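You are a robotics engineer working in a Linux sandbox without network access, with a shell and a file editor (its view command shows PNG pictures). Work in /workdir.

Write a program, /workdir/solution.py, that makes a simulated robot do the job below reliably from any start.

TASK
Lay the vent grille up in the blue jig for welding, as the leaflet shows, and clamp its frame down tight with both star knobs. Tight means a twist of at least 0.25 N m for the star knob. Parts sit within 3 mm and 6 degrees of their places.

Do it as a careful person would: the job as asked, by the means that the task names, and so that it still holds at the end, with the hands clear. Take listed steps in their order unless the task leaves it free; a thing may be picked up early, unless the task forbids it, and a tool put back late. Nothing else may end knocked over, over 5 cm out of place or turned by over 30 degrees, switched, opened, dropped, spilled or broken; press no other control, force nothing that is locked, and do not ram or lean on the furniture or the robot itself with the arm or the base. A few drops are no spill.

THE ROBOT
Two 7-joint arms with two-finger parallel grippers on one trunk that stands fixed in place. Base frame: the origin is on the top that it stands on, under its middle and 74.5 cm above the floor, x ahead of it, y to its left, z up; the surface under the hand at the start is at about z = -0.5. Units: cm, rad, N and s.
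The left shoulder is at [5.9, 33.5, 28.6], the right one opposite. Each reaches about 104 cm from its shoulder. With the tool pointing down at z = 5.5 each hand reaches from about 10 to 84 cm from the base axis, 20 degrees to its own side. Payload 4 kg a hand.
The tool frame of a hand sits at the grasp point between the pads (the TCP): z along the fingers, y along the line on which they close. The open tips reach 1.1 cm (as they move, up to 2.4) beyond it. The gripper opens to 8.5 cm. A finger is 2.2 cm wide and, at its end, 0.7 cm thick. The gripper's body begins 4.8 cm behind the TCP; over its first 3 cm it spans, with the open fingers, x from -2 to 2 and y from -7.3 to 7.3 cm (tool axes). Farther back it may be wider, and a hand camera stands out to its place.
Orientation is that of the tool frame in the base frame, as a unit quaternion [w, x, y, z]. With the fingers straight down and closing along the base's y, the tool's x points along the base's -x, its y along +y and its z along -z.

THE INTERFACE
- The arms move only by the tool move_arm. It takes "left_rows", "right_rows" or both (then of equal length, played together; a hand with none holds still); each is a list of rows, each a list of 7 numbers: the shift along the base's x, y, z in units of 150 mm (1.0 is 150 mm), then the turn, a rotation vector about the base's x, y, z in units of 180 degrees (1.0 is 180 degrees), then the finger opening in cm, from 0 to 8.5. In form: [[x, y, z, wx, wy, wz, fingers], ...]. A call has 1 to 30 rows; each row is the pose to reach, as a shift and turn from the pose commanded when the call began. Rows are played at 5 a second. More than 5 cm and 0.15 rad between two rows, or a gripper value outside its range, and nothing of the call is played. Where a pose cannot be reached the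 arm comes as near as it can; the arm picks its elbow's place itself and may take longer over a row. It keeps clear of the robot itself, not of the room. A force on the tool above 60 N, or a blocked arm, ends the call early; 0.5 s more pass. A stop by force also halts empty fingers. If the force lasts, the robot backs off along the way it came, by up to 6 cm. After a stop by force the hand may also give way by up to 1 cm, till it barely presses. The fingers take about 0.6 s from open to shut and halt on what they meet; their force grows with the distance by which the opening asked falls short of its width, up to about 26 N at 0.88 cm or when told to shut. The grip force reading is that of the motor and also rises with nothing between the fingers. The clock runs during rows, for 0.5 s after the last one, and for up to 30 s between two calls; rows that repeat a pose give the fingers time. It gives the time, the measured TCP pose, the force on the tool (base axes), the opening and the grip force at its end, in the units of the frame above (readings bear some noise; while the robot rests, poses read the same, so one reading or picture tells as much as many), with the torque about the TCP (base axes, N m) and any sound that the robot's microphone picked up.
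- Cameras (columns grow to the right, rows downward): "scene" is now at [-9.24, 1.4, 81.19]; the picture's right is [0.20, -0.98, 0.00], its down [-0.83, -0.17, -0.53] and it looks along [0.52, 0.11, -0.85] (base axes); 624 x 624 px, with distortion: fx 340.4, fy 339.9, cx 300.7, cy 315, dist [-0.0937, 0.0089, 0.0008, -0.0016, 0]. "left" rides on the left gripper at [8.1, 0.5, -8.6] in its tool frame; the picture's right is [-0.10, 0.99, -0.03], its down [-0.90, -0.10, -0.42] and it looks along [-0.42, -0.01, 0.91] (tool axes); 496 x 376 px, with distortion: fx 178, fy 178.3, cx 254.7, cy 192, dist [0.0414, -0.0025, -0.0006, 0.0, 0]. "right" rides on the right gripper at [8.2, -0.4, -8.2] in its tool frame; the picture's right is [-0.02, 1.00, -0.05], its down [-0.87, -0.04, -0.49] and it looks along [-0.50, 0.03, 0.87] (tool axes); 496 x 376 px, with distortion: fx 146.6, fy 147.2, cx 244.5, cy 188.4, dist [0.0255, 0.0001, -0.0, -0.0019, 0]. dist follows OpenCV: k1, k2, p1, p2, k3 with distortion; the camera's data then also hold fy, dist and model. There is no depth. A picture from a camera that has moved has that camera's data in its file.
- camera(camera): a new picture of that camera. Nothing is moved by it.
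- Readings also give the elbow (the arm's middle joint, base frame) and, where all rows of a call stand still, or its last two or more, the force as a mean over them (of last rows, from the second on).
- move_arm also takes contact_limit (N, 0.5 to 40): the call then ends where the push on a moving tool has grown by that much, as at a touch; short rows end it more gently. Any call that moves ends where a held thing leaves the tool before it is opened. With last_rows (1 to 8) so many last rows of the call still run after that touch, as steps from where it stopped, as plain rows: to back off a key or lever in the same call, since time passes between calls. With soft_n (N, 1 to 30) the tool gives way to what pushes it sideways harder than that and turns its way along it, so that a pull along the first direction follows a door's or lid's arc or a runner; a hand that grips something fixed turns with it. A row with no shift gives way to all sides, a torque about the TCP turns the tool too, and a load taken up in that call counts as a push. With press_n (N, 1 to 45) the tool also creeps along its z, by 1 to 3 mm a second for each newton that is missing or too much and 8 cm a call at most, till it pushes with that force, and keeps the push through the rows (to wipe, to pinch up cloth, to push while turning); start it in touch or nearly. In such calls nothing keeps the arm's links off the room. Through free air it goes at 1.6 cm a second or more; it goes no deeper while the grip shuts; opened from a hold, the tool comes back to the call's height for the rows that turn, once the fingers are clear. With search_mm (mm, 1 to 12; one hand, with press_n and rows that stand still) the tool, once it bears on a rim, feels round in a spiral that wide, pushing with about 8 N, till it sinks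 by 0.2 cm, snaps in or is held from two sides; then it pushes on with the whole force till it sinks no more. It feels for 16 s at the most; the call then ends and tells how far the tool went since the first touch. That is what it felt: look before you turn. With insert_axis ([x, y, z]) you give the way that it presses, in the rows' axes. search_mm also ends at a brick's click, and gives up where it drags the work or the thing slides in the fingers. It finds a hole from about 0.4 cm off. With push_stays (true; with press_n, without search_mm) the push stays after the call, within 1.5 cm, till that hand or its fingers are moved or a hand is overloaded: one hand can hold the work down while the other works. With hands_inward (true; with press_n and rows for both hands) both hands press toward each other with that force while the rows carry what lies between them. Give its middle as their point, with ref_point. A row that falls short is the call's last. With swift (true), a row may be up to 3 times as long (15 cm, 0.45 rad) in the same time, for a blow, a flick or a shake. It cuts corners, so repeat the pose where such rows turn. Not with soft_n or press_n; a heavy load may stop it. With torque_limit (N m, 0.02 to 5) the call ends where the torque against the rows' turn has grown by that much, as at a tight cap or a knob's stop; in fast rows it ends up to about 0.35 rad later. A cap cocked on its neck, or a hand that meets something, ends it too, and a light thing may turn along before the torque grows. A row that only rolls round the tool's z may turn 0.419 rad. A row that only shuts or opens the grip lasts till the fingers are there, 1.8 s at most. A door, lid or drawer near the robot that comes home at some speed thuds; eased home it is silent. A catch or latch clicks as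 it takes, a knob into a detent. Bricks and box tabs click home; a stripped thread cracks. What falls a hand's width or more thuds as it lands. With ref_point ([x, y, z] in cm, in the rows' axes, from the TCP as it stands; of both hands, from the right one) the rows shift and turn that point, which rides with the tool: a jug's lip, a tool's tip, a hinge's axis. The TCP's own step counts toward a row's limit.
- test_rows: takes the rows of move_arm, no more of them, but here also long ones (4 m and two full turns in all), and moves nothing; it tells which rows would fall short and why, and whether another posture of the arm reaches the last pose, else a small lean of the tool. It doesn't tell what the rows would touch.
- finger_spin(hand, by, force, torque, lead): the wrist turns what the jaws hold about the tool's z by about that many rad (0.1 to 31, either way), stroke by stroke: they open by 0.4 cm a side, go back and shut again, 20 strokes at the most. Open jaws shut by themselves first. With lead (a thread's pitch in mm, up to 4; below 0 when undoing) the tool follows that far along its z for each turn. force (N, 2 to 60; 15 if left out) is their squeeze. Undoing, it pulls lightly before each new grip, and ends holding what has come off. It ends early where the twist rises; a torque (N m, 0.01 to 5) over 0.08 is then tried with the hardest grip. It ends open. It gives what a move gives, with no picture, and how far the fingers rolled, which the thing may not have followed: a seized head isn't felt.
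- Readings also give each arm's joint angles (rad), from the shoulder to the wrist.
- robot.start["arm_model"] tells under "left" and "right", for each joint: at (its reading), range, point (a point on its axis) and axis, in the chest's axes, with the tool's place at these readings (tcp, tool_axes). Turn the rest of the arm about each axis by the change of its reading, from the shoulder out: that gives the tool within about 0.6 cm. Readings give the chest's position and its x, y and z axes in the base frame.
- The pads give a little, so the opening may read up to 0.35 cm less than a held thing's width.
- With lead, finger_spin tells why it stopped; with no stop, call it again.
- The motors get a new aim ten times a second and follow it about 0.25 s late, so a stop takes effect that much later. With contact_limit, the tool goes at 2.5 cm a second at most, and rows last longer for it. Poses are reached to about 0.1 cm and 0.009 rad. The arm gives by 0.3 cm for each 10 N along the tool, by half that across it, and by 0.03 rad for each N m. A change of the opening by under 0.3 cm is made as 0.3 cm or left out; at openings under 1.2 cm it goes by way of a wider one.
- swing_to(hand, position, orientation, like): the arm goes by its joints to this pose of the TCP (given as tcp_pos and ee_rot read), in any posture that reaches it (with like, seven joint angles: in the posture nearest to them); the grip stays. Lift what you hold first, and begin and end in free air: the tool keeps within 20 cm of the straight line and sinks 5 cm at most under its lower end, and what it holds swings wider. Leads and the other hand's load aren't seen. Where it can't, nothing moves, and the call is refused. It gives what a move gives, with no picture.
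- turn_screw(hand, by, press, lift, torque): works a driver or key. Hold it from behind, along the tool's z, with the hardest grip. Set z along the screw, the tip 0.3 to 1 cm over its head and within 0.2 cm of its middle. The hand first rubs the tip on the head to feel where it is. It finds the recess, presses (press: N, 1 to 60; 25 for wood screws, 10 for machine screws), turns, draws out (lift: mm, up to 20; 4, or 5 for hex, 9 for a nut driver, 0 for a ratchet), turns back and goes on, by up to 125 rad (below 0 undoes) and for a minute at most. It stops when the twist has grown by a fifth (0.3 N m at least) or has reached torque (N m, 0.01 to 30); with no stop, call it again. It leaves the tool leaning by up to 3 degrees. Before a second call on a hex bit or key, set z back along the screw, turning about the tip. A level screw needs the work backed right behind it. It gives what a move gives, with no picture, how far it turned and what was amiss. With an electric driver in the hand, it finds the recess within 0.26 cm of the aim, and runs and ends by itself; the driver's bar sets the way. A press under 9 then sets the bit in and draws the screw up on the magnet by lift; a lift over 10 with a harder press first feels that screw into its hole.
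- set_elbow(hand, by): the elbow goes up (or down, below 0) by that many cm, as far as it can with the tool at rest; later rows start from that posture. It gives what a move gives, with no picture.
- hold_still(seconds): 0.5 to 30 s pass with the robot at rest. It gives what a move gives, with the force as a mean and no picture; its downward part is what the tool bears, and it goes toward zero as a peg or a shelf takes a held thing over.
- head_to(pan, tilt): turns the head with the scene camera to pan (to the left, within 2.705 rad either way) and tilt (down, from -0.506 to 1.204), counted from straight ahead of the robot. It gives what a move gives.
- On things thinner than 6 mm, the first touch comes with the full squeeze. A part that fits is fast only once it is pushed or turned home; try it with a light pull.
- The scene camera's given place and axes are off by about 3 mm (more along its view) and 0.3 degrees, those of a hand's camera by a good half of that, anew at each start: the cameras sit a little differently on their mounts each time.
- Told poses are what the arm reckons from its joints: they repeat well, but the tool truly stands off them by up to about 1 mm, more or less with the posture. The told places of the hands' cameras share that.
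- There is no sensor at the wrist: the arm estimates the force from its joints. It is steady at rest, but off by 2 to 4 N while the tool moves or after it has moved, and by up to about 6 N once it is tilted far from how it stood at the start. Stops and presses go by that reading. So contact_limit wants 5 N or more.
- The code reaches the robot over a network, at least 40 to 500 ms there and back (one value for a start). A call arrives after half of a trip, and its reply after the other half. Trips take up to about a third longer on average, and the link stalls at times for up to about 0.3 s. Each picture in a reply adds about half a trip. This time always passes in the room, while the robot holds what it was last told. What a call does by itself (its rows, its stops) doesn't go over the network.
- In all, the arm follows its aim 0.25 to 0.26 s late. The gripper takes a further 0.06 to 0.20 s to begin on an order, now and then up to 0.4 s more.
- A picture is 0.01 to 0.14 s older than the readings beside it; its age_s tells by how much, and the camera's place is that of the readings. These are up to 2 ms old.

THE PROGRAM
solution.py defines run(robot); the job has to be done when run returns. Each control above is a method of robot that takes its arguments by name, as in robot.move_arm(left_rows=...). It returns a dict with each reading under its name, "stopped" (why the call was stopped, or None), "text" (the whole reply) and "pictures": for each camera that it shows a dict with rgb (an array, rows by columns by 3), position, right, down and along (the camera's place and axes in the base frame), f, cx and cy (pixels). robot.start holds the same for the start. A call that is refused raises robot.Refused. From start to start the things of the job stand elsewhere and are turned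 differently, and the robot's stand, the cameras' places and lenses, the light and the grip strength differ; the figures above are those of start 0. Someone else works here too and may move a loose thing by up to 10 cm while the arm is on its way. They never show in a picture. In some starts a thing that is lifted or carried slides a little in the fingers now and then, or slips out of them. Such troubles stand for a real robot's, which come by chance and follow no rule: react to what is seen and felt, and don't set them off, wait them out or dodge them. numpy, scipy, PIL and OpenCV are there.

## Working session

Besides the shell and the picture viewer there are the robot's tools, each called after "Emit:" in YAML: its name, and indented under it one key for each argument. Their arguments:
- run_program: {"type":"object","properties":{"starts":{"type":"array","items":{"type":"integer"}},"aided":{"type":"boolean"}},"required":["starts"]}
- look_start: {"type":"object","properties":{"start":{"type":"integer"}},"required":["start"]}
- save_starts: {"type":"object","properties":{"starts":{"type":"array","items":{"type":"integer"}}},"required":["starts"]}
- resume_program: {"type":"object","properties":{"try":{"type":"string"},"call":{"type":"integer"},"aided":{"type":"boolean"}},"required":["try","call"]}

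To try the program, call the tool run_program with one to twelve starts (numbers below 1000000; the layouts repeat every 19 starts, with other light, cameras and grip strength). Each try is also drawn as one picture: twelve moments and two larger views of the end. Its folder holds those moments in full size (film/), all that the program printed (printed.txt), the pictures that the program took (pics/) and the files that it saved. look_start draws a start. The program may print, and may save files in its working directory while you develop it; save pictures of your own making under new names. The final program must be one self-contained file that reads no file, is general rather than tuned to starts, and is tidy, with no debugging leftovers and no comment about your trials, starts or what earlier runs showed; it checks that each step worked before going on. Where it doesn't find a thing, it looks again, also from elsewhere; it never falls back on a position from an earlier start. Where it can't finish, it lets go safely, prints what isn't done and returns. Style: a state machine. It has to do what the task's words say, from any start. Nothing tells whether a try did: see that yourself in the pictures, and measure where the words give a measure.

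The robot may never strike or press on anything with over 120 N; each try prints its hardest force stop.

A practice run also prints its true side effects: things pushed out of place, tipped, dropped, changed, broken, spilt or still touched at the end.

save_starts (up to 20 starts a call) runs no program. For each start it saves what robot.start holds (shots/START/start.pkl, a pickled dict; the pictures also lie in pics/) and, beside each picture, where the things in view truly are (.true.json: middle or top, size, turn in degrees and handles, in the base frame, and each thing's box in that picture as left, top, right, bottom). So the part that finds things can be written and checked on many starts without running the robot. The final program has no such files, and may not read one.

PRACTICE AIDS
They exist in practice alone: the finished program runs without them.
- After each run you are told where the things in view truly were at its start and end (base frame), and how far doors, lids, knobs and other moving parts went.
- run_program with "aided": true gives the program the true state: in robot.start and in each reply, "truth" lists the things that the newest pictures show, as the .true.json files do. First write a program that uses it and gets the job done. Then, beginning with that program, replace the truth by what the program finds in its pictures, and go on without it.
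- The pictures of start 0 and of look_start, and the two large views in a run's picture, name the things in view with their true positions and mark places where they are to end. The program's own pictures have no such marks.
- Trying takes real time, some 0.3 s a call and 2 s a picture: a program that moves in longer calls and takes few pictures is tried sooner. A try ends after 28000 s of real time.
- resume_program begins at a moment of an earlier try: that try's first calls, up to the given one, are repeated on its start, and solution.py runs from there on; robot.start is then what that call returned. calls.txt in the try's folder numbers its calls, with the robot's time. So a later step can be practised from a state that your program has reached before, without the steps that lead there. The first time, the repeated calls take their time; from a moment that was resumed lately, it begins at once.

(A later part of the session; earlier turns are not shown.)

View /workdir/tmp/o.png

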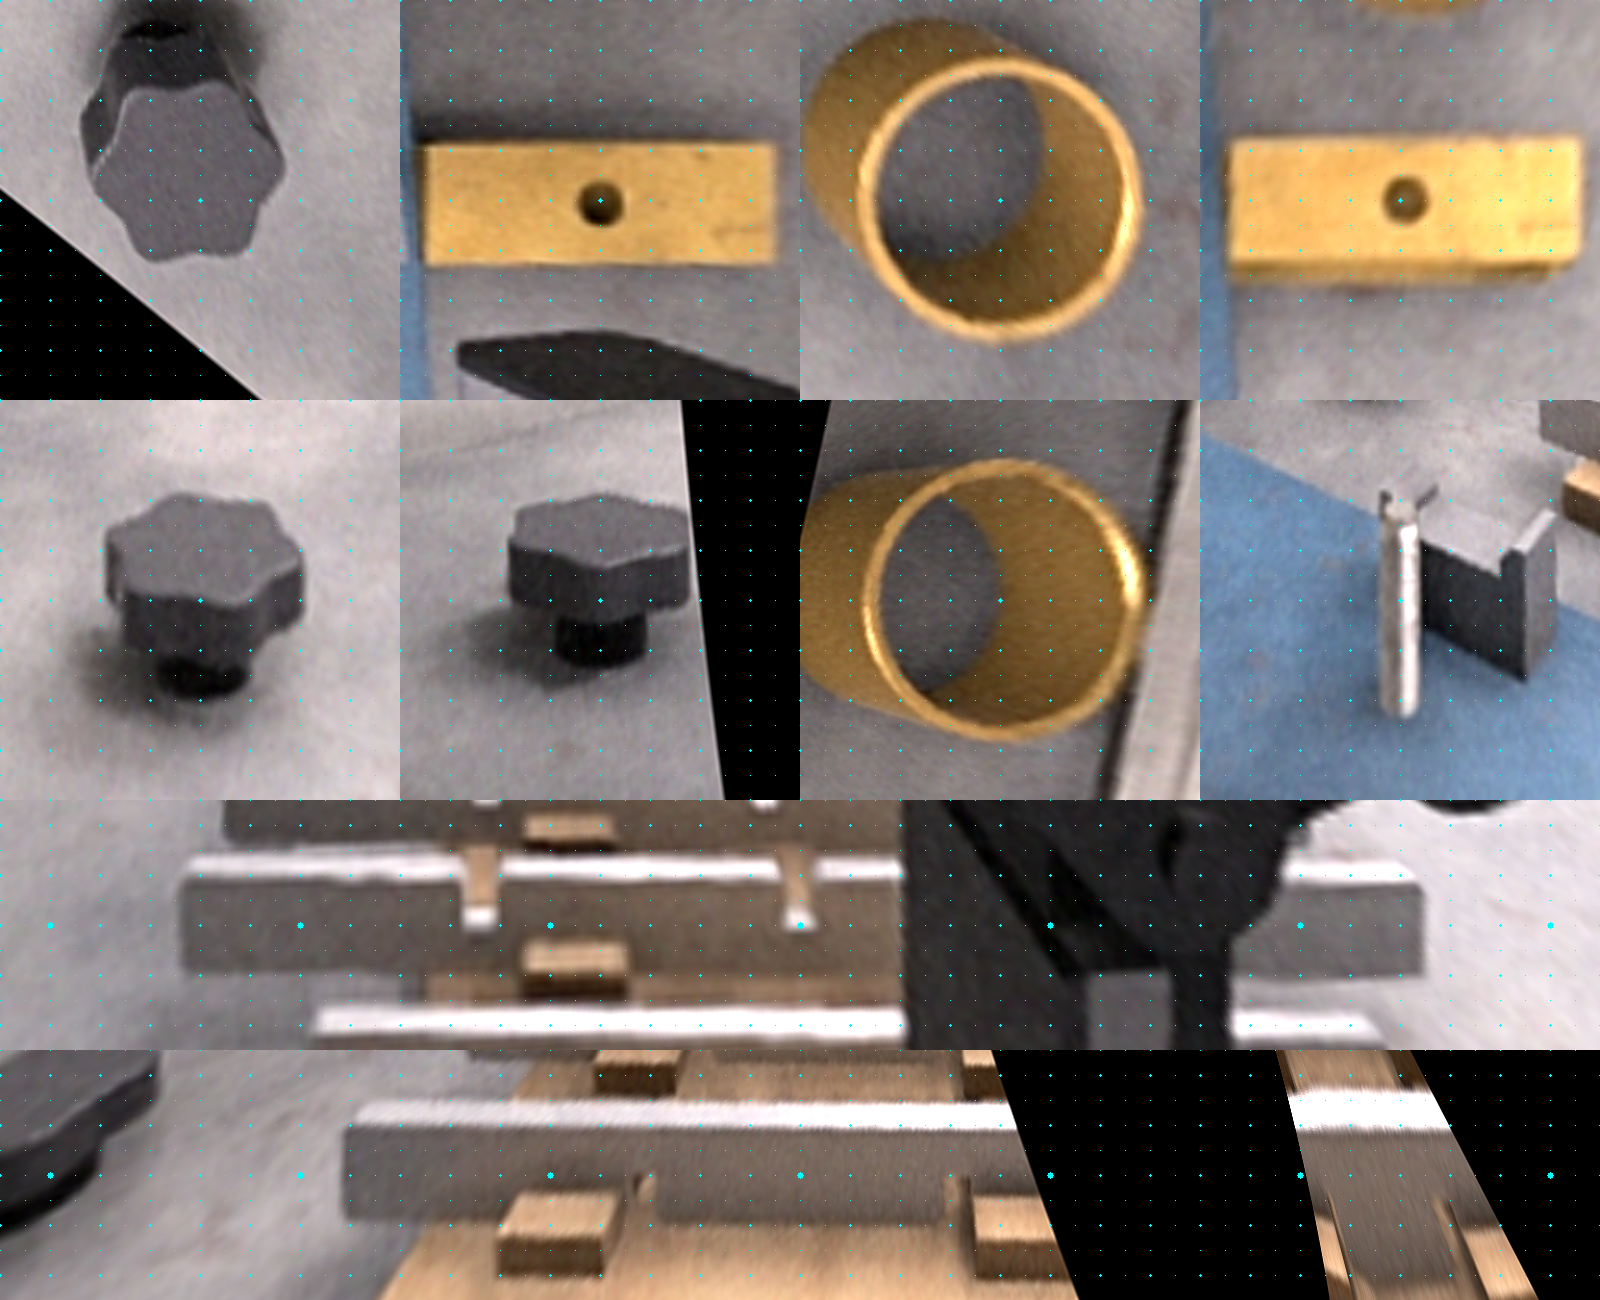

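```bash
cd /workdir; ls; ls src tmp runs; cat src/10_geometry.py; cat src/30_arm.py
```

```text
pics
runs
shots
solution.py
src
start0
tmp
runs:
002_start0
003_start1
005_start1
006_start1

src:
10_geometry.py
30_arm.py

tmp:
a.py
fitjig.py
head.py
layouts.json
lib.py
m.py
mont.py
o.png
o2.png
sc0.png
sc1.png
t.py
vis0.py
import itertools

import cv2
import numpy as np
from scipy import ndimage
from scipy.spatial.transform import Rotation

UP = np.array([0.0, 0.0, 1.0])
DEG = np.pi / 180


class Trouble(Exception):
    """A step did not work out; the state machine decides what comes next."""


# ---------------------------------------------------------------- geometry

def pose(xyz=(0, 0, 0), yaw=0.0):
    c, s = np.cos(yaw), np.sin(yaw)
    return np.array([[c, -s, 0, xyz[0]], [s, c, 0, xyz[1]], [0, 0, 1, xyz[2]], [0, 0, 0, 1.0]])


def motion(shift=(0, 0, 0), turn=(0, 0, 0)):
    T = pose(shift)
    T[:3, :3] = cv2.Rodrigues(np.array(turn, float))[0]
    return T


def moved(T, shift=(0, 0, 0), turn=(0, 0, 0)):
    """T shifted, and turned about its own origin, both in the outer axes."""
    out = pose(T[:3, 3] + shift)
    out[:3, :3] = cv2.Rodrigues(np.array(turn, float))[0] @ T[:3, :3]
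    return out


def raised(T, by):
    return pose((0, 0, by)) @ T


def scaled(T, factor):
    return T @ np.diag([factor, factor, factor, 1.0])


def inv(T):
    return np.linalg.inv(T)


def apply(T, points):
    return np.asarray(points, float) @ T[:3, :3].T + T[:3, 3]


def turn_between(A, B):
    return Rotation.from_matrix(B[:3, :3] @ A[:3, :3].T).as_rotvec()


def yaw_of(T):
    return np.arctan2(T[1, 0], T[0, 0])


def wrapped(angle, period=2 * np.pi):
    return (angle + period / 2) % period - period / 2


def norm(v):
    return np.linalg.norm(v, axis=-1)


def unit(v):
    return v / np.maximum(norm(v)[..., None], 1e-9)


class Prism:
    """A convex outline, drawn out from lo to hi along the z of a frame."""

    def __init__(self, outline, lo, hi, frame=np.eye(4)):
        self.n = len(outline)
        self.corners = apply(frame, [(*p, z) for z in (lo, hi) for p in outline])
        low, high = self.corners[:self.n], self.corners[self.n:]
        axis = unit(high[0] - low[0])
        normals = np.vstack([unit(np.cross(np.roll(low, -1, 0) - low, axis)), -axis, axis])
        anchors = np.vstack([low, low[0], high[0]])
        self.normals = normals * np.sign(((anchors - self.corners.mean(0)) * normals).sum(1))[:, None]
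        self.offsets = (anchors * self.normals).sum(1)

    def edges(self):
        """Each edge as its two ends and the normals of its two faces."""
        n, c, f = self.n, self.corners, self.normals
        for i in range(n):
            j = (i + 1) % n
            yield c[i], c[j], f[n], f[i]
            yield c[n + i], c[n + j], f[n + 1], f[i]
            yield c[j], c[n + j], f[i], f[j]

    def hides(self, eye, points, grow=0.0):
        """Which of the lines from the eye to the points pass through the prism."""
        rate = (points - eye) @ self.normals.T
        rate[np.abs(rate) < 1e-9] = 1e-9
        t = (self.offsets + grow - self.normals @ eye) / rate
        return np.where(rate < 0, t, 0).max(-1) < np.where(rate > 0, t, 1).min(-1).clip(max=1)

    def gap(self, points):
        """How far at least the points lie outside (below 0: inside)."""
        return (points @ self.normals.T - self.offsets).max(-1)


def box(x, y, z, frame=np.eye(4)):
    return Prism([(x[0], y[0]), (x[1], y[0]), (x[1], y[1]), (x[0], y[1])], *z, frame)


def polygon(radius, n=24, x=0.0, y=0.0):
    a = np.arange(n) * 2 * np.pi / n
    return np.c_[x + radius * np.cos(a), y + radius * np.sin(a)]


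class Shape:
    """Solids with points along their edges, to be matched to pictures."""

    def __init__(self, solids, edges=None, spacing=0.3):
        self.solids = solids
        rows = []
        for a, b, n1, n2 in edges or [e for solid in solids for e in solid.edges()]:
            count = max(1, int(norm(b - a) / spacing))
            rows += [(a + (b - a) * (k + 0.5) / count, unit(b - a), n1, n2) for k in range(count)]
        self.points, self.tangents, self.face1, self.face2 = np.array(rows).transpose(1, 0, 2)


# ---------------------------------------------------------------- one arm

def tool_pose(xyz, heading, pitch=0.0):
    """Fingers down, the camera toward the heading; pitch leans the wrist that way."""
    return pose(xyz, heading) @ motion(turn=(0, pitch, 0)) @ np.diag([1.0, -1, -1, 1])


def tip_reach(opening):
    """How far the fingertips stand out beyond the TCP: the fingers swing on links."""
    return 2.4 - 5.3 * (1 - np.sqrt(1 - ((opening / 2 - 0.5) / 5.7) ** 2))


class Linkage:
    """Forward and inverse kinematics from the robot's own arm model."""

    def __init__(self, model, chest):
        self.limits = np.array(model['range'])
        axes, points = np.array(model['axis'], float), np.array(model['point']) + chest
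        tool = pose(np.array(model['tcp']) + chest)
        tool[:3, :3] = np.array(model['tool_axes']).T
        self.axes, self.points = unit(axes), points
        frames = self.frames(-np.array(model['at']))
        self.axes = np.array([T[:3, :3] @ a for T, a in zip(frames, self.axes)])
        self.points = np.array([apply(T, p) for T, p in zip(frames, points)])
        self.tool = frames[6] @ tool
        self.base = self.points[0, :2]

    def frames(self, q):
        out, T = [], np.eye(4)
        for axis, point, angle in zip(self.axes, self.points, q):
            step = motion(turn=axis * angle)
            step[:3, 3] = point - step[:3, :3] @ point
            T = T @ step
            out.append(T)
        return out

    def forward(self, q):
        """The tool's pose and the places of shoulder, elbow and wrist."""
        frames = self.frames(q)
        return frames[6] @ self.tool, np.array([apply(frames[i], self.points[i]) for i in (1, 3, 5)])

    def inverse(self, T, spare=0.015):
        """Joint angles for a pose with the elbow straight up, or None."""
        shoulder, elbow, wrist = self.points[[1, 3, 5]]
        upper, fore, aside = elbow[2] - shoulder[2], wrist[2] - elbow[2], wrist[1] - self.base[1]
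        x, y, z = apply(T, (0, 0, wrist[2] - self.tool[2, 3])) - (*self.base, shoulder[2])
        out = np.sqrt(max(x * x + y * y - aside ** 2, 1e-6))
        cosine = (out ** 2 + z ** 2 - upper ** 2 - fore ** 2) / (2 * upper * fore)
        if not -1 < cosine < np.cos(0.3):
            return None
        q1, q4 = np.arctan2(y, x) - np.arctan2(aside, out), np.arccos(cosine)
        q2 = np.arctan2(out, z) - np.arctan2(fore * np.sin(q4), upper + fore * cosine)
        M = ((pose(yaw=q1) @ motion(turn=(0, q2 + q4, 0)))[:3, :3].T @ T[:3, :3] @ self.tool[:3, :3].T)
        q5 = wrapped(np.arctan2(M[1, 2], M[0, 2]), np.pi) if abs(M[1, 2]) > 0.01 else 0.0
        M = pose(yaw=-q5)[:3, :3] @ M
        q = np.array([q1, q2, 0, q4, q5, np.arctan2(M[0, 2], M[2, 2]), np.arctan2(M[1, 0], M[1, 1])])
        q[::2] *= np.sign(self.axes[::2, 2])
        spare = np.r_[[spare] * 6, 0.12]
        return q if np.all((q > self.limits[:, 0] + spare) & (q < self.limits[:, 1] - spare)) else None


class Arm:
    """The moves of one arm, in absolute poses."""

    def __init__(self, robot, side):
        self.robot, self.side = robot, side
        self.linkage = Linkage(robot.start['arm_model'][side], np.array(robot.start['chest position']))
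        self.read(robot.start)
        self.aim, self.fingers = self.T, min(self.opening, 8.5)

    def read(self, reply):
        w, x, y, z = reply[self.side + '_ee_rot']
        self.T = pose(reply[self.side + '_tcp_pos'])
        self.T[:3, :3] = Rotation.from_quat([x, y, z, w]).as_matrix()
        self.q = np.array(reply[self.side + '_joint angles'])
        self.opening = reply[self.side + '_opening']
        self.force = np.array(reply[self.side + '_wrist_force'])
        self.reply = reply

    def play(self, poses, fingers=None, **options):
        """Plays the poses as rows. Gives why the call stopped early, or None."""
        self.fingers = self.fingers if fingers is None else float(np.clip(fingers, 0, 8.5))
        rows = [np.r_[(T - self.aim)[:3, 3] / 15, turn_between(self.aim, T) / np.pi, self.fingers].tolist()
                for T in poses]
        self.read(self.robot.move_arm(**{self.side + '_rows': rows}, **options))
        short = norm((self.T - poses[-1])[:3, 3]) > 1.0 or norm(turn_between(self.T, poses[-1])) > 0.06
        self.aim = self.T if self.reply['stopped'] or short else poses[-1]
        return self.reply['stopped'] or ('fell short' if short else None)

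    def line(self, T, fingers=None, step=2.0, **options):
        shift, turn = (T - self.aim)[:3, 3], turn_between(self.aim, T)
        n = int(np.clip(np.ceil(max(norm(shift) / step, norm(turn) / 0.1)), 1, 30))
        return self.play([moved(self.aim, shift * k / n, turn * k / n) for k in range(1, n + 1)], fingers, **options)

    def grip(self, fingers):
        self.play([self.aim], fingers)

    def swing(self, q, T):
        x, y, z, w = Rotation.from_matrix(T[:3, :3]).as_quat().tolist()
        self.read(self.robot.swing_to(hand=self.side, position=T[:3, 3].tolist(), orientation=[w, x, y, z],
                                      like=q.tolist()))
        self.aim = self.T if self.reply['stopped'] else T
        return self.reply['stopped']
```

```bash
cd /workdir; cat tmp/lib.py; cat tmp/vis0.py; cat tmp/fitjig.py; cat tmp/mont.py; cat solution.py | tail -120
```

```text
import numpy as np, cv2, json, pickle, glob, os
from scipy.spatial.transform import Rotation as Rot
class Cam:
    def __init__(s,p):
        s.p=np.array(p['position'],float); s.R=np.array([p['right'],p['down'],p['along']],float)
        s.f=np.array([p['f'],p.get('fy',p['f'])]); s.c=np.array([p['cx'],p['cy']]); s.d=np.array(p.get('dist',[0]*5),float)
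        s.rgb=p.get('rgb')
    def proj(s,P):
        q=(np.asarray(P,float)-s.p)@s.R.T
        z=np.maximum(q[...,2],1e-3); x=q[...,0]/z; y=q[...,1]/z
        r=np.minimum(x*x+y*y,6); k1,k2,p1,p2,k3=s.d
        g=1+r*(k1+r*(k2+r*k3))
        return np.stack([x*g+2*p1*x*y+p2*(r+2*x*x),y*g+p1*(r+2*y*y)+2*p2*x*y],-1)*s.f+s.c
    def ray(s,uv):
        uv=np.asarray(uv,float)
        K=np.array([[s.f[0],0,s.c[0]],[0,s.f[1],s.c[1]],[0,0,1]])
        n=cv2.undistortPointsIter(uv.reshape(-1,1,2),K,s.d,None,None,(3,50,1e-9)).reshape(uv.shape)
        return np.concatenate([n,np.ones(n.shape[:-1]+(1,))],-1)@s.R
    def hit(s,uv,z):
        r=s.ray(uv); return s.p+r*((z-s.p[2])/r[...,2:3])
    def warp(s,o,ex,ey,w,h,res):
        u,v=np.meshgrid((np.arange(int(w/res))+.5)*res-w/2,(np.arange(int(h/res))+.5)*res-h/2)
        P=np.array(o,float)+u[...,None]*np.array(ex,float)+v[...,None]*np.array(ey,float)
        m=s.proj(P).astype(np.float32)
        return cv2.remap(s.rgb,m[...,0],m[...,1],cv2.INTER_CUBIC)
def load(fn):
    d=json.load(open(fn[:-4]+'.json')); d['rgb']=cv2.imread(fn)[:,:,::-1].copy(); return Cam(d)
def save(fn,im): cv2.imwrite(fn,np.ascontiguousarray(im[:,:,::-1]) if im.ndim==3 else im)
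def jig_rough(c,z=0.3):
    im=c.warp([45,0,z],[0,-1,0],[-1,0,0],160,100,0.2).astype(float)
    im=cv2.GaussianBlur(im,(0,0),1.0)
    b=np.log((im[...,2]+4)/(im[...,0]+4)); b-=np.median(b)
    m=(b>0.25).astype(np.uint8)
    m=cv2.morphologyEx(m,cv2.MORPH_OPEN,np.ones((5,5)))
    cs,_=cv2.findContours(m,0,1); k=max(cs,key=cv2.contourArea)[:,0]
    P=np.stack([95-(k[:,1]+.5)*.2,80-(k[:,0]+.5)*.2],-1).astype(np.float32)
    (x,y),(w,h),a=cv2.minAreaRect(P)
    if w>h: w,h,a=h,w,a+90
    a=(a+90)%180-90
    return x,y,a,w,h
exec(open('/workdir/src/10_geometry.py').read())
import json
class View:
    def __init__(self, pic):
        self.told = pose(pic['position'])
        u,_,vt=np.linalg.svd(np.array([pic['right'], pic['down'], pic['along']], float).T)
        self.told[:3, :3] = u@vt
        self.focal = np.array([pic['f'], pic.get('fy', pic['f'])]); self.centre = np.array([pic['cx'], pic['cy']])
        self.dist = np.array(pic['dist'], float); self.rgb = np.asarray(pic['rgb'], np.float32)
    def pixel(self, q):
        z=np.maximum(q[...,2],1e-3); x=q[...,0]/z; y=q[...,1]/z
        r=np.minimum(x*x+y*y,6); k1,k2,p1,p2,k3=self.dist
        g=1+r*(k1+r*(k2+r*k3))
        return np.stack([x*g+2*p1*x*y+p2*(r+2*x*x),y*g+p1*(r+2*y*y)+2*p2*x*y],-1)*self.focal+self.centre
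    def sample(self, uv, im=None):
        uv=uv.astype(np.float32)
        return cv2.remap(self.rgb if im is None else im,uv[...,0],uv[...,1],cv2.INTER_CUBIC)
def loadv(fn):
    d=json.load(open(fn[:-4]+'.json')); d['rgb']=cv2.imread(fn)[:,:,::-1].copy(); return View(d)
def swap(*cols):
    T=np.eye(4); T[:3,:3]=np.array(cols,float).T; return T
def jig_solids(P):
    out=[]
    def stop(axis,face,away,mid,length,h,t,ch,z0=0):
        prof=[(face,z0),(face+away*t,z0),(face+away*t,h),(face+away*ch[0],h),(face,h-ch[1])]
        for su in (1,-1):
            for sv in (1,-1):
                if mid==0 and (sv if axis==0 else su)<0: continue
                fr=swap([su,0,0],[0,0,1],[0,sv,0]) if axis==0 else swap([0,sv,0],[0,0,1],[su,0,0])
                out.append(Prism(prof,mid-length/2,mid+length/2,fr))
    ch=(P['cw'],P['chh'])
    stop(0,P['gu']+P['gg'],1,P['gv'],P['gl'],P['gh'],P['t'],ch)
    stop(0,P['gu']-P['gg'],-1,P['gv'],P['gl'],P['gh'],P['t'],ch)
    stop(0,P['iu'],-1,P['iv'],P['l'],P['h'],P['t'],ch)
    stop(0,P['ou'],1,P['ov'],P['l'],P['h'],P['t'],ch)
    stop(1,P['ev'],1,P['eu'],P['l'],P['h'],P['t'],ch)
    stop(1,P['sv'],1,P['su'],P['l'],P['h'],P['t'],ch)
    stop(1,P['nv'],-1,0,P['nl'],P['h'],P['t'],ch)
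    stop(0,P['ei'],1,P['hv'],P['hl'],P['eh'],P['hw']-P['ei'],ch,P['hh'])
    for s in (1,-1):
        out.append(box((-P['hw'],P['hw']),(s*P['hv']-P['hl']/2,s*P['hv']+P['hl']/2),(0,P['hh'])))
        out.append(Prism(polygon(P['sr'],12,0,s*P['stud']),0,P['sh']))
    return out
from vis0 import *
import glob,sys
from scipy.optimize import least_squares
P=dict(W=13,L=21,gu=3.2,gg=.33,gv=3.25,gl=2,gh=.7,t=.5,iu=9.25,iv=3.25,l=1.6,h=.6,ou=11.5,ov=10.1,ev=14.8,eu=10.4,sv=14.8,su=6.05,nv=12.5,nl=3,ei=1.35,hv=18.7,hl=1.6,eh=2.6,hw=1.9,hh=2,sr=.4,stud=16.15,sh=3.9,cw=.2,chh=.25)
fs=[f'../runs/005_start1/pics/{n:03d}_right.png' for n in (6,8,11,14,16,18,21,25,29,31,34,37,40)]+[f'../runs/003_start1/pics/{n:03d}_right.png' for n in (22,24,27,29,32,34,36,39,41)]
V=[loadv(f) for f in fs]
dark=np.max([v.rgb.mean(2) for v in V],0); var=np.std([v.rgb[...,2]-v.rgb[...,0] for v in V],0)
mask=cv2.dilate((cv2.blur(var,(3,3))<4.5).astype(np.uint8),np.ones((9,9)))
keys=[k for k in P if k not in('L',)]
def geo(P):
    so=jig_solids(P); pl=box((-P['W'],P['W']),(-P['L'],P['L']),(-.8,0))
    E=[e for s in so for e in s.edges()]; n=len(E)
    E+=[e for e in pl.edges() if e[2][2]>.5]
    return so,np.array(E),n
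so,E,nE=geo(P)
idx=[];fr=[]
for i,e in enumerate(E):
    c=max(1,int(norm(e[1]-e[0])/(.25 if i<nE else .6)))
    idx+=[i]*c;fr+=[(k+.5)/c for k in range(c)]
idx=np.array(idx);fr=np.array(fr)[:,None]
def pts(P):
    E=geo(P)[1]; return E[idx,0]*(1-fr)+E[idx,1]*fr
p0=pts(P); B=np.array([(pts({**P,k:P[k]+.01})-p0)/.01 for k in keys]); P0=dict(P)
nk=len(keys); x=np.zeros(nk+5+6+6*len(V)); x[nk:nk+5]=[34.9,9.4,.55,-11.4*DEG,.976]; x[nk+5]=.15
def Tof(x,i):
    j=x[nk:nk+5]; d=x[nk+5:nk+11]; e=x[nk+11+6*i:nk+17+6*i]
    return inv(V[i].told@motion(d[:3],d[3:])@motion(e[:3],e[3:]))@scaled(pose(j[:3],j[3]),j[4])
def measure(i,R):
    v=V[i];T=Tof(x,i);eye=inv(T)[:3,3]
    p=p0+np.tensordot(x[:nk],B,1);e=E[idx]
    to=unit(eye-p);f1=(e[:,2]*to).sum(1);f2=(e[:,3]*to).sum(1)
    ok=np.where(idx<nE,f1*f2<0,True)
    for s in so: ok&=~s.hides(eye,p,-.01)
    behind=eye+(p-eye)*(eye[2]/(eye[2]-p[:,2:3]))
    out=unit(e[:,2]+e[:,3])
    pb=p+out*.06; behind=eye+(pb-eye)*(eye[2]/(eye[2]-pb[:,2:3]))
    for s in so: ok&=~s.hides(eye,behind,0)
    ok&=(idx>=nE)|((abs(behind[:,0])<P['W']-.3)&(abs(behind[:,1])<P['L']-.3))
    q=apply(T,p);uv=v.pixel(q);ok&=(q[:,2]>3)&(uv[:,0]>6)&(uv[:,0]<489)&(uv[:,1]>6)&(uv[:,1]<369)
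    k=np.nonzero(ok)[0];k=k[mask[uv[k,1].astype(int),uv[k,0].astype(int)]==0];uv=uv[k]
    t=unit(v.pixel(apply(T,p[k]+.01*unit(e[k,1]-e[k,0])))-uv);n=np.c_[-t[:,1],t[:,0]]
    o=np.where((idx[k]<nE)[:,None],e[k,2]*abs(f2[k,None])+e[k,3]*abs(f1[k,None]),-e[k,3])
    n*=np.sign(((v.pixel(apply(T,p[k]+.01*o))-uv)*n).sum(1))[:,None]
    ts=np.arange(-R-2,R+2.01,.25)
    pr=np.mean([v.sample(uv[:,None]+n[:,None]*ts[:,None]+a*t[:,None]) for a in(-1,0,1)],0)
    c=pr[...,2]-.97*pr[...,0]
    g=ndimage.gaussian_filter1d(c,2.5,axis=1,order=1)[:,8:-8]*4;ts=ts[8:-8]
    b=g[:,1:-1].argmax(1)+1;r=np.arange(len(k));a0,a1,a2=g[r,b-1],g[r,b],g[r,b+1]
    good=(a1>a0)&(a1>a2)&(a1>2.5)
    off=ts[b]+.25*.5*(a0-a2)/np.minimum(a0-2*a1+a2,-1e-6)
    return k[good],(uv+n*off[:,None])[good],n[good],np.minimum(a1[good]/10,1)
def res(x,M,pv):
    p=p0+np.tensordot(x[:nk],B,1)
    r=[((V[i].pixel(apply(Tof(x,i),p[k]))-uv)*n).sum(1)*w for i,(k,uv,n,w) in enumerate(M)]
    e=x[nk+11:].reshape(-1,6)/[.03,.03,.03,.001,.001,.001]
    return np.concatenate(r),np.r_[e.ravel()*.7,x[:nk]/pv]
for it,R in enumerate([9,7,5,4,3,3,2,2,1.5,1.5]):
    M=[measure(i,R) for i in range(len(V))]
    pv=.02 if it<2 else .3
    for _ in range(2):
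        r,pr=res(x,M,pv);f=np.r_[r,pr]
        J=np.array([(np.concatenate(res(x+np.eye(len(x))[j]*1e-5,M,pv))-f)/1e-5 for j in range(len(x))]).T
        w=np.r_[1/(1+(r/(R*.25))**2),np.ones(len(pr))]
        x=x-np.linalg.solve(J.T@(J*w[:,None]),J.T@(f*w))
    P={**P0,**{k:P0[k]+x[i] for i,k in enumerate(keys)}};so,E,nE=geo(P)
    print(R,len(r),np.median(abs(r)).round(3),x[nk:nk+11].round(4))
k=x[nk+4]/(28.3/29)
print({a:round(float(b*k),3) for a,b in P.items()})
print((x[nk+11:].reshape(-1,6)*[1,1,1,57,57,57]).round(2))
ims=[]
for i in (0,4,6,10):
    im=cv2.resize(np.clip(V[i].rgb*1.6,0,255).astype(np.uint8),None,fx=2,fy=2,interpolation=cv2.INTER_CUBIC)
    for u in V[i].pixel(apply(Tof(x,i),(p0+np.tensordot(x[:nk],B,1))[M[i][0]])): im[int(u[1]*2+1),int(u[0]*2+1)]=(255,255,0)
    ims.append(im)
cv2.imwrite('o.png',np.vstack([np.hstack(ims[:2])[:560],np.hstack(ims[2:])[:400]])[...,::-1])
import sys,cv2,numpy as np
out,cols,sc,rot=sys.argv[1],int(sys.argv[2]),float(sys.argv[3]),int(sys.argv[4])
ims=[]
for f in sys.argv[5:]:
    im=cv2.imread(f)
    if rot: im=im[::-1,::-1].copy()
    im=cv2.resize(im,None,fx=sc,fy=sc,interpolation=cv2.INTER_CUBIC if sc>1 else cv2.INTER_AREA)
    cv2.putText(im,f.split('/')[-1][:-4],(3,14),0,0.45,(0,255,255),1)
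    ims.append(im)
H=max(i.shape[0] for i in ims);W=max(i.shape[1] for i in ims)
ims=[np.pad(i,((0,H-i.shape[0]),(0,W-i.shape[1]),(0,0))) for i in ims]
while len(ims)%cols: ims.append(ims[0]*0)
cv2.imwrite(out,np.vstack([np.hstack(ims[i:i+cols]) for i in range(0,len(ims),cols)]))
            step = motion(turn=axis * angle)
            step[:3, 3] = point - step[:3, :3] @ point
            T = T @ step
            out.append(T)
        return out

    def forward(self, q):
        """The tool's pose and the places of shoulder, elbow and wrist."""
        frames = self.frames(q)
        return frames[6] @ self.tool, np.array([apply(frames[i], self.points[i]) for i in (1, 3, 5)])

    def inverse(self, T, spare=0.015):
        """Joint angles for a pose with the elbow straight up, or None."""
        shoulder, elbow, wrist = self.points[[1, 3, 5]]
        upper, fore, aside = elbow[2] - shoulder[2], wrist[2] - elbow[2], wrist[1] - self.base[1]
        x, y, z = apply(T, (0, 0, wrist[2] - self.tool[2, 3])) - (*self.base, shoulder[2])
        out = np.sqrt(max(x * x + y * y - aside ** 2, 1e-6))
        cosine = (out ** 2 + z ** 2 - upper ** 2 - fore ** 2) / (2 * upper * fore)
        if not -1 < cosine < np.cos(0.3):
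            return None
        q1, q4 = np.arctan2(y, x) - np.arctan2(aside, out), np.arccos(cosine)
        q2 = np.arctan2(out, z) - np.arctan2(fore * np.sin(q4), upper + fore * cosine)
        M = ((pose(yaw=q1) @ motion(turn=(0, q2 + q4, 0)))[:3, :3].T @ T[:3, :3] @ self.tool[:3, :3].T)
        q5 = wrapped(np.arctan2(M[1, 2], M[0, 2]), np.pi) if abs(M[1, 2]) > 0.01 else 0.0
        M = pose(yaw=-q5)[:3, :3] @ M
        q = np.array([q1, q2, 0, q4, q5, np.arctan2(M[0, 2], M[2, 2]), np.arctan2(M[1, 0], M[1, 1])])
        q[::2] *= np.sign(self.axes[::2, 2])
        spare = np.r_[[spare] * 6, 0.12]
        return q if np.all((q > self.limits[:, 0] + spare) & (q < self.limits[:, 1] - spare)) else None


class Arm:
    """The moves of one arm, in absolute poses."""

    def __init__(self, robot, side):
        self.robot, self.side = robot, side
        self.linkage = Linkage(robot.start['arm_model'][side], np.array(robot.start['chest position']))
        self.read(robot.start)
        self.aim, self.fingers = self.T, min(self.opening, 8.5)

    def read(self, reply):
        w, x, y, z = reply[self.side + '_ee_rot']
        self.T = pose(reply[self.side + '_tcp_pos'])
        self.T[:3, :3] = Rotation.from_quat([x, y, z, w]).as_matrix()
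        self.q = np.array(reply[self.side + '_joint angles'])
        self.opening = reply[self.side + '_opening']
        self.force = np.array(reply[self.side + '_wrist_force'])
        self.reply = reply

    def play(self, poses, fingers=None, **options):
        """Plays the poses as rows. Gives why the call stopped early, or None."""
        self.fingers = self.fingers if fingers is None else float(np.clip(fingers, 0, 8.5))
        rows = [np.r_[(T - self.aim)[:3, 3] / 15, turn_between(self.aim, T) / np.pi, self.fingers].tolist()
                for T in poses]
        self.read(self.robot.move_arm(**{self.side + '_rows': rows}, **options))
        short = norm((self.T - poses[-1])[:3, 3]) > 1.0 or norm(turn_between(self.T, poses[-1])) > 0.06
        self.aim = self.T if self.reply['stopped'] or short else poses[-1]
        return self.reply['stopped'] or ('fell short' if short else None)

    def line(self, T, fingers=None, step=2.0, **options):
        shift, turn = (T - self.aim)[:3, 3], turn_between(self.aim, T)
        n = int(np.clip(np.ceil(max(norm(shift) / step, norm(turn) / 0.1)), 1, 30))
        return self.play([moved(self.aim, shift * k / n, turn * k / n) for k in range(1, n + 1)], fingers, **options)

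    def grip(self, fingers):
        self.play([self.aim], fingers)

    def swing(self, q, T):
        x, y, z, w = Rotation.from_matrix(T[:3, :3]).as_quat().tolist()
        self.read(self.robot.swing_to(hand=self.side, position=T[:3, 3].tolist(), orientation=[w, x, y, z],
                                      like=q.tolist()))
        self.aim = self.T if self.reply['stopped'] else T
        return self.reply['stopped']
def run(robot):
    np.set_printoptions(precision=3, suppress=True, linewidth=200)
    L, R = Arm(robot, 'left'), Arm(robot, 'right')
    def err(a, T): return np.r_[(a.T - T)[:3, 3], turn_between(T, a.T) / DEG].round(2)
    def sw(a, T):
        q = a.linkage.inverse(T)
        if q is None: print('no ik', T[:3, 3]); return
        try: a.swing(q, T)
        except robot.Refused as e: print('REFUSED', e); return
        print('swing', a.reply['clock'], q, (a.q - q).round(2), err(a, T))
    sw(L, tool_pose((35, 20, 20), 0))
    sw(R, tool_pose((36, -3, 26), -90 * DEG, 85 * DEG))
    for g in (8.5, 3.5, 0):
        L.grip(g); print(L.reply['clock'], L.opening); robot.camera(camera='right')
    sw(L, tool_pose((35, 20, 20), -90 * DEG))
    for g in (0, 3.5, 6, 8.5):
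        L.grip(g); r = robot.camera(camera='right')
    print(r.keys())
    sw(L, tool_pose((35, 45, 45), 0))
    sw(R, tool_pose((15, -12, 25), -45 * DEG, 70 * DEG)); robot.camera(camera='right')
    sw(R, tool_pose((15, 0, 22), 0, 50 * DEG)); robot.camera(camera='right')
    T = tool_pose((35, 9, 9), 0)
    sw(R, T)
    for g in (8.5, 6.5, 4, 2, 0):
        T = tool_pose((35, 2, 0.87 + tip_reach(g) + 0.5), 0)
        R.line(raised(T, 3), g); R.line(T); print('line', err(R, T))
        for k in range(3):
            R.play([moved(R.aim, (T - R.T)[:3, 3], turn_between(R.T, T))]); print('  settle', err(R, T), R.force)
        A = R.aim
        for d in (0.4, 0.6, 0.8, 1.0):
            R.line(raised(A, -d), step=0.2); print('  push', g, d, err(R, T), R.force)
        R.line(raised(T, 3))
    for T in [tool_pose((2, -25, 10), 90 * DEG, 30 * DEG), tool_pose((21, -34, 10), 0, 20 * DEG), tool_pose((21, -34, 5), 0, 20 * DEG), tool_pose((17, -30, 6), 0, 27 * DEG), tool_pose((30.5, -33, 5), 0, 0)]:
        if T[0,3] > 2: sw(R, T)
        else: R.line(raised(R.aim, 6))
    print(robot.test_rows(right_rows=[[-k / 30, 0, 0, 0, 0, 0, 0] for k in range(1, 9)])['text'])
    sw(R, tool_pose((25, -56, 45), 0))
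    L.grip(2)
    sw(L, tool_pose((30, -5, 15), -42 * DEG))
    sw(L, tool_pose((18, -22, 10), -42 * DEG))
    print(robot.test_rows(left_rows=[[-k / 20, -k / 20, -0.3, 0, 0, 0, 2] for k in range(1, 9)])['text'])
    sw(L, tool_pose((15, -26, 10), -42 * DEG))
    robot.camera(camera='scene')
    sw(L, tool_pose((16, -16, 12), 30 * DEG))
    sw(L, tool_pose((5, -20, 10), 40 * DEG, 20 * DEG))
    robot.camera(camera='scene')
    print(robot.test_rows(left_rows=[[-k / 30, -k / 18, -0.45, 0, 0, 0, 5] for k in range(1, 9)])['text'])
```

```bash
cd /workdir; ls shots/1 shots/1/pics; cat shots/1/pics/000_scene.true.json | head -c 2500; python3 tmp/mont.py tmp/o.png 3 1 0 shots/0/pics/000_scene.png shots/1/pics/000_scene.png shots/4/pics/000_scene.png shots/9/pics/000_scene.png shots/12/pics/000_scene.png shots/13/pics/000_scene.png; ls runs/005_start1/pics | head -60
```

```text
shots/1:
pics
start.pkl

shots/1/pics:
000_left.json
000_left.png
000_left.true.json
000_right.json
000_right.png
000_right.true.json
000_scene.json
000_scene.png
000_scene.true.json
{"time_s": 0.0, "things": [{"name": "long frame tube", "centre": [39.3, 35.4, 0.9], "size": [28.3, 1.9, 1.9], "yaw": -7.0, "tilt": 0, "foot_top_z": [-0.1, 1.8], "box": [203, 230, 259, 312]}, {"name": "short frame tube", "centre": [30.4, 48.9, 0.9], "size": [18.0, 1.9, 1.9], "yaw": -148.0, "tilt": 0, "foot_top_z": [-0.1, 1.8], "box": [168, 256, 184, 314]}, {"name": "long notched bar", "centre": [19.6, -24.1, 2.0], "size": [24.2, 0.5, 1.9], "yaw": 162.0, "tilt": 0, "foot_top_z": [1.1, 3.0], "box": [418, 351, 465, 439]}, {"name": "clamp bar", "centre": [52.7, 15.6, 0.4], "size": [6.8, 2.3, 1.0], "yaw": -16.0, "tilt": 0, "foot_top_z": [-0.1, 0.9], "box": [305, 239, 324, 258]}, {"name": "long frame tube", "centre": [40.3, 63.5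, 0.9], "size": [28.3, 1.9, 1.9], "yaw": 156.0, "tilt": 0, "foot_top_z": [-0.1, 1.8], "box": [128, 215, 186, 266]}, {"name": "short frame tube", "centre": [56.5, 48.8, 0.9], "size": [18.0, 1.9, 1.9], "yaw": 166.0, "tilt": 0, "foot_top_z": [-0.1, 1.8], "box": [192, 195, 233, 239]}, {"name": "long notched bar", "centre": [18.5, -27.4, 2.0], "size": [24.2, 0.5, 1.9], "yaw": 162.0, "tilt": 0, "foot_top_z": [1.1, 3.0], "box": [432, 358, 478, 448]}, {"name": "clamp bar", "centre": [61.5, 32.4, 0.4], "size": [6.8, 2.3, 1.0], "yaw": 28.0, "tilt": 0, "foot_top_z": [-0.1, 0.9], "box": [263, 206, 274, 225]}, {"name": "short notched bar", "centre": [22.9, -14.1, 2.0], "size": [18.0, 0.5, 1.9], "yaw": 162.0, "tilt": 0, "foot_top_z": [1.1, 3.0], "box": [384, 339, 421, 401]}, {"name": "short notched bar", "centre": [21.8, -17.4, 2.0], "size": [18.0, 0.5, 1.9], "yaw": 162.0, "tilt": 0, "foot_top_z": [1.1, 3.0], "box": [397, 345, 433, 410]}, {"name": "short notched bar", "centre": [20.7, -20.7, 2.0], "size": [18.0, 0.5, 1.9], "yaw": 162.0, "tilt": 0, "foot_top_z": [1.1, 3.0], "box": [411, 353, 447, 418]}, {"name": "gilt ring", "centre": [69.8, 35.7, 0.9], "size": [5.5, 5.5, 1.9], "yaw": 179.0, "tilt": 0, "foot_top_z": [-0.1, 1.8], "box": [260, 187, 277, 202]}, {"name": "gilt ring", "centre": [55.4, 22.0, 0.9], "size": [5.5, 5.5, 1.9], "yaw": 116.0, "tilt": 0, "foot_top_z": [-0.1, 1.8], "box": [286, 227, 305, 245]}, {"name": "gilt ring", "centre": [52.2, -3.2, 0.9], "size": [5.5, 5.5, 1.9], "yaw": 35.0, "tilt": 0, "foot_top_z": [-0.1, 1.8], "box": [368, 254, 388, 275]}, {"name": "gilt ring", "centre": [48.0, -14.3, 0.9], "size": [5.5, 5.5, 1.9], "yaw": 8.0, "tilt": 0, "foot_top_z": [-0.1, 1.8], "box": [404, 276, 426, 296]}, {"name": "star knob", "centre": [000_left.json
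000_left.png
000_right.json
000_right.png
000_scene.json
000_scene.png
004_scene.json
004_scene.png
006_right.json
006_right.png
008_right.json
008_right.png
011_right.json
011_right.png
014_right.json
014_right.png
016_right.json
016_right.png
018_right.json
018_right.png
021_right.json
021_right.png
025_right.json
025_right.png
029_right.json
029_right.png
031_right.json
031_right.png
034_right.json
034_right.png
037_right.json
037_right.png
040_right.json
040_right.png
042_right.json
042_right.png
046_right.json
046_right.png
048_right.json
048_right.png
052_right.json
052_right.png
054_right.json
054_right.png
058_right.json
058_right.png
060_right.json
060_right.png
064_right.json
064_right.png
070_right.json
070_right.png
077_right.json
077_right.png
083_right.json
083_right.png
089_right.json
089_right.png
```

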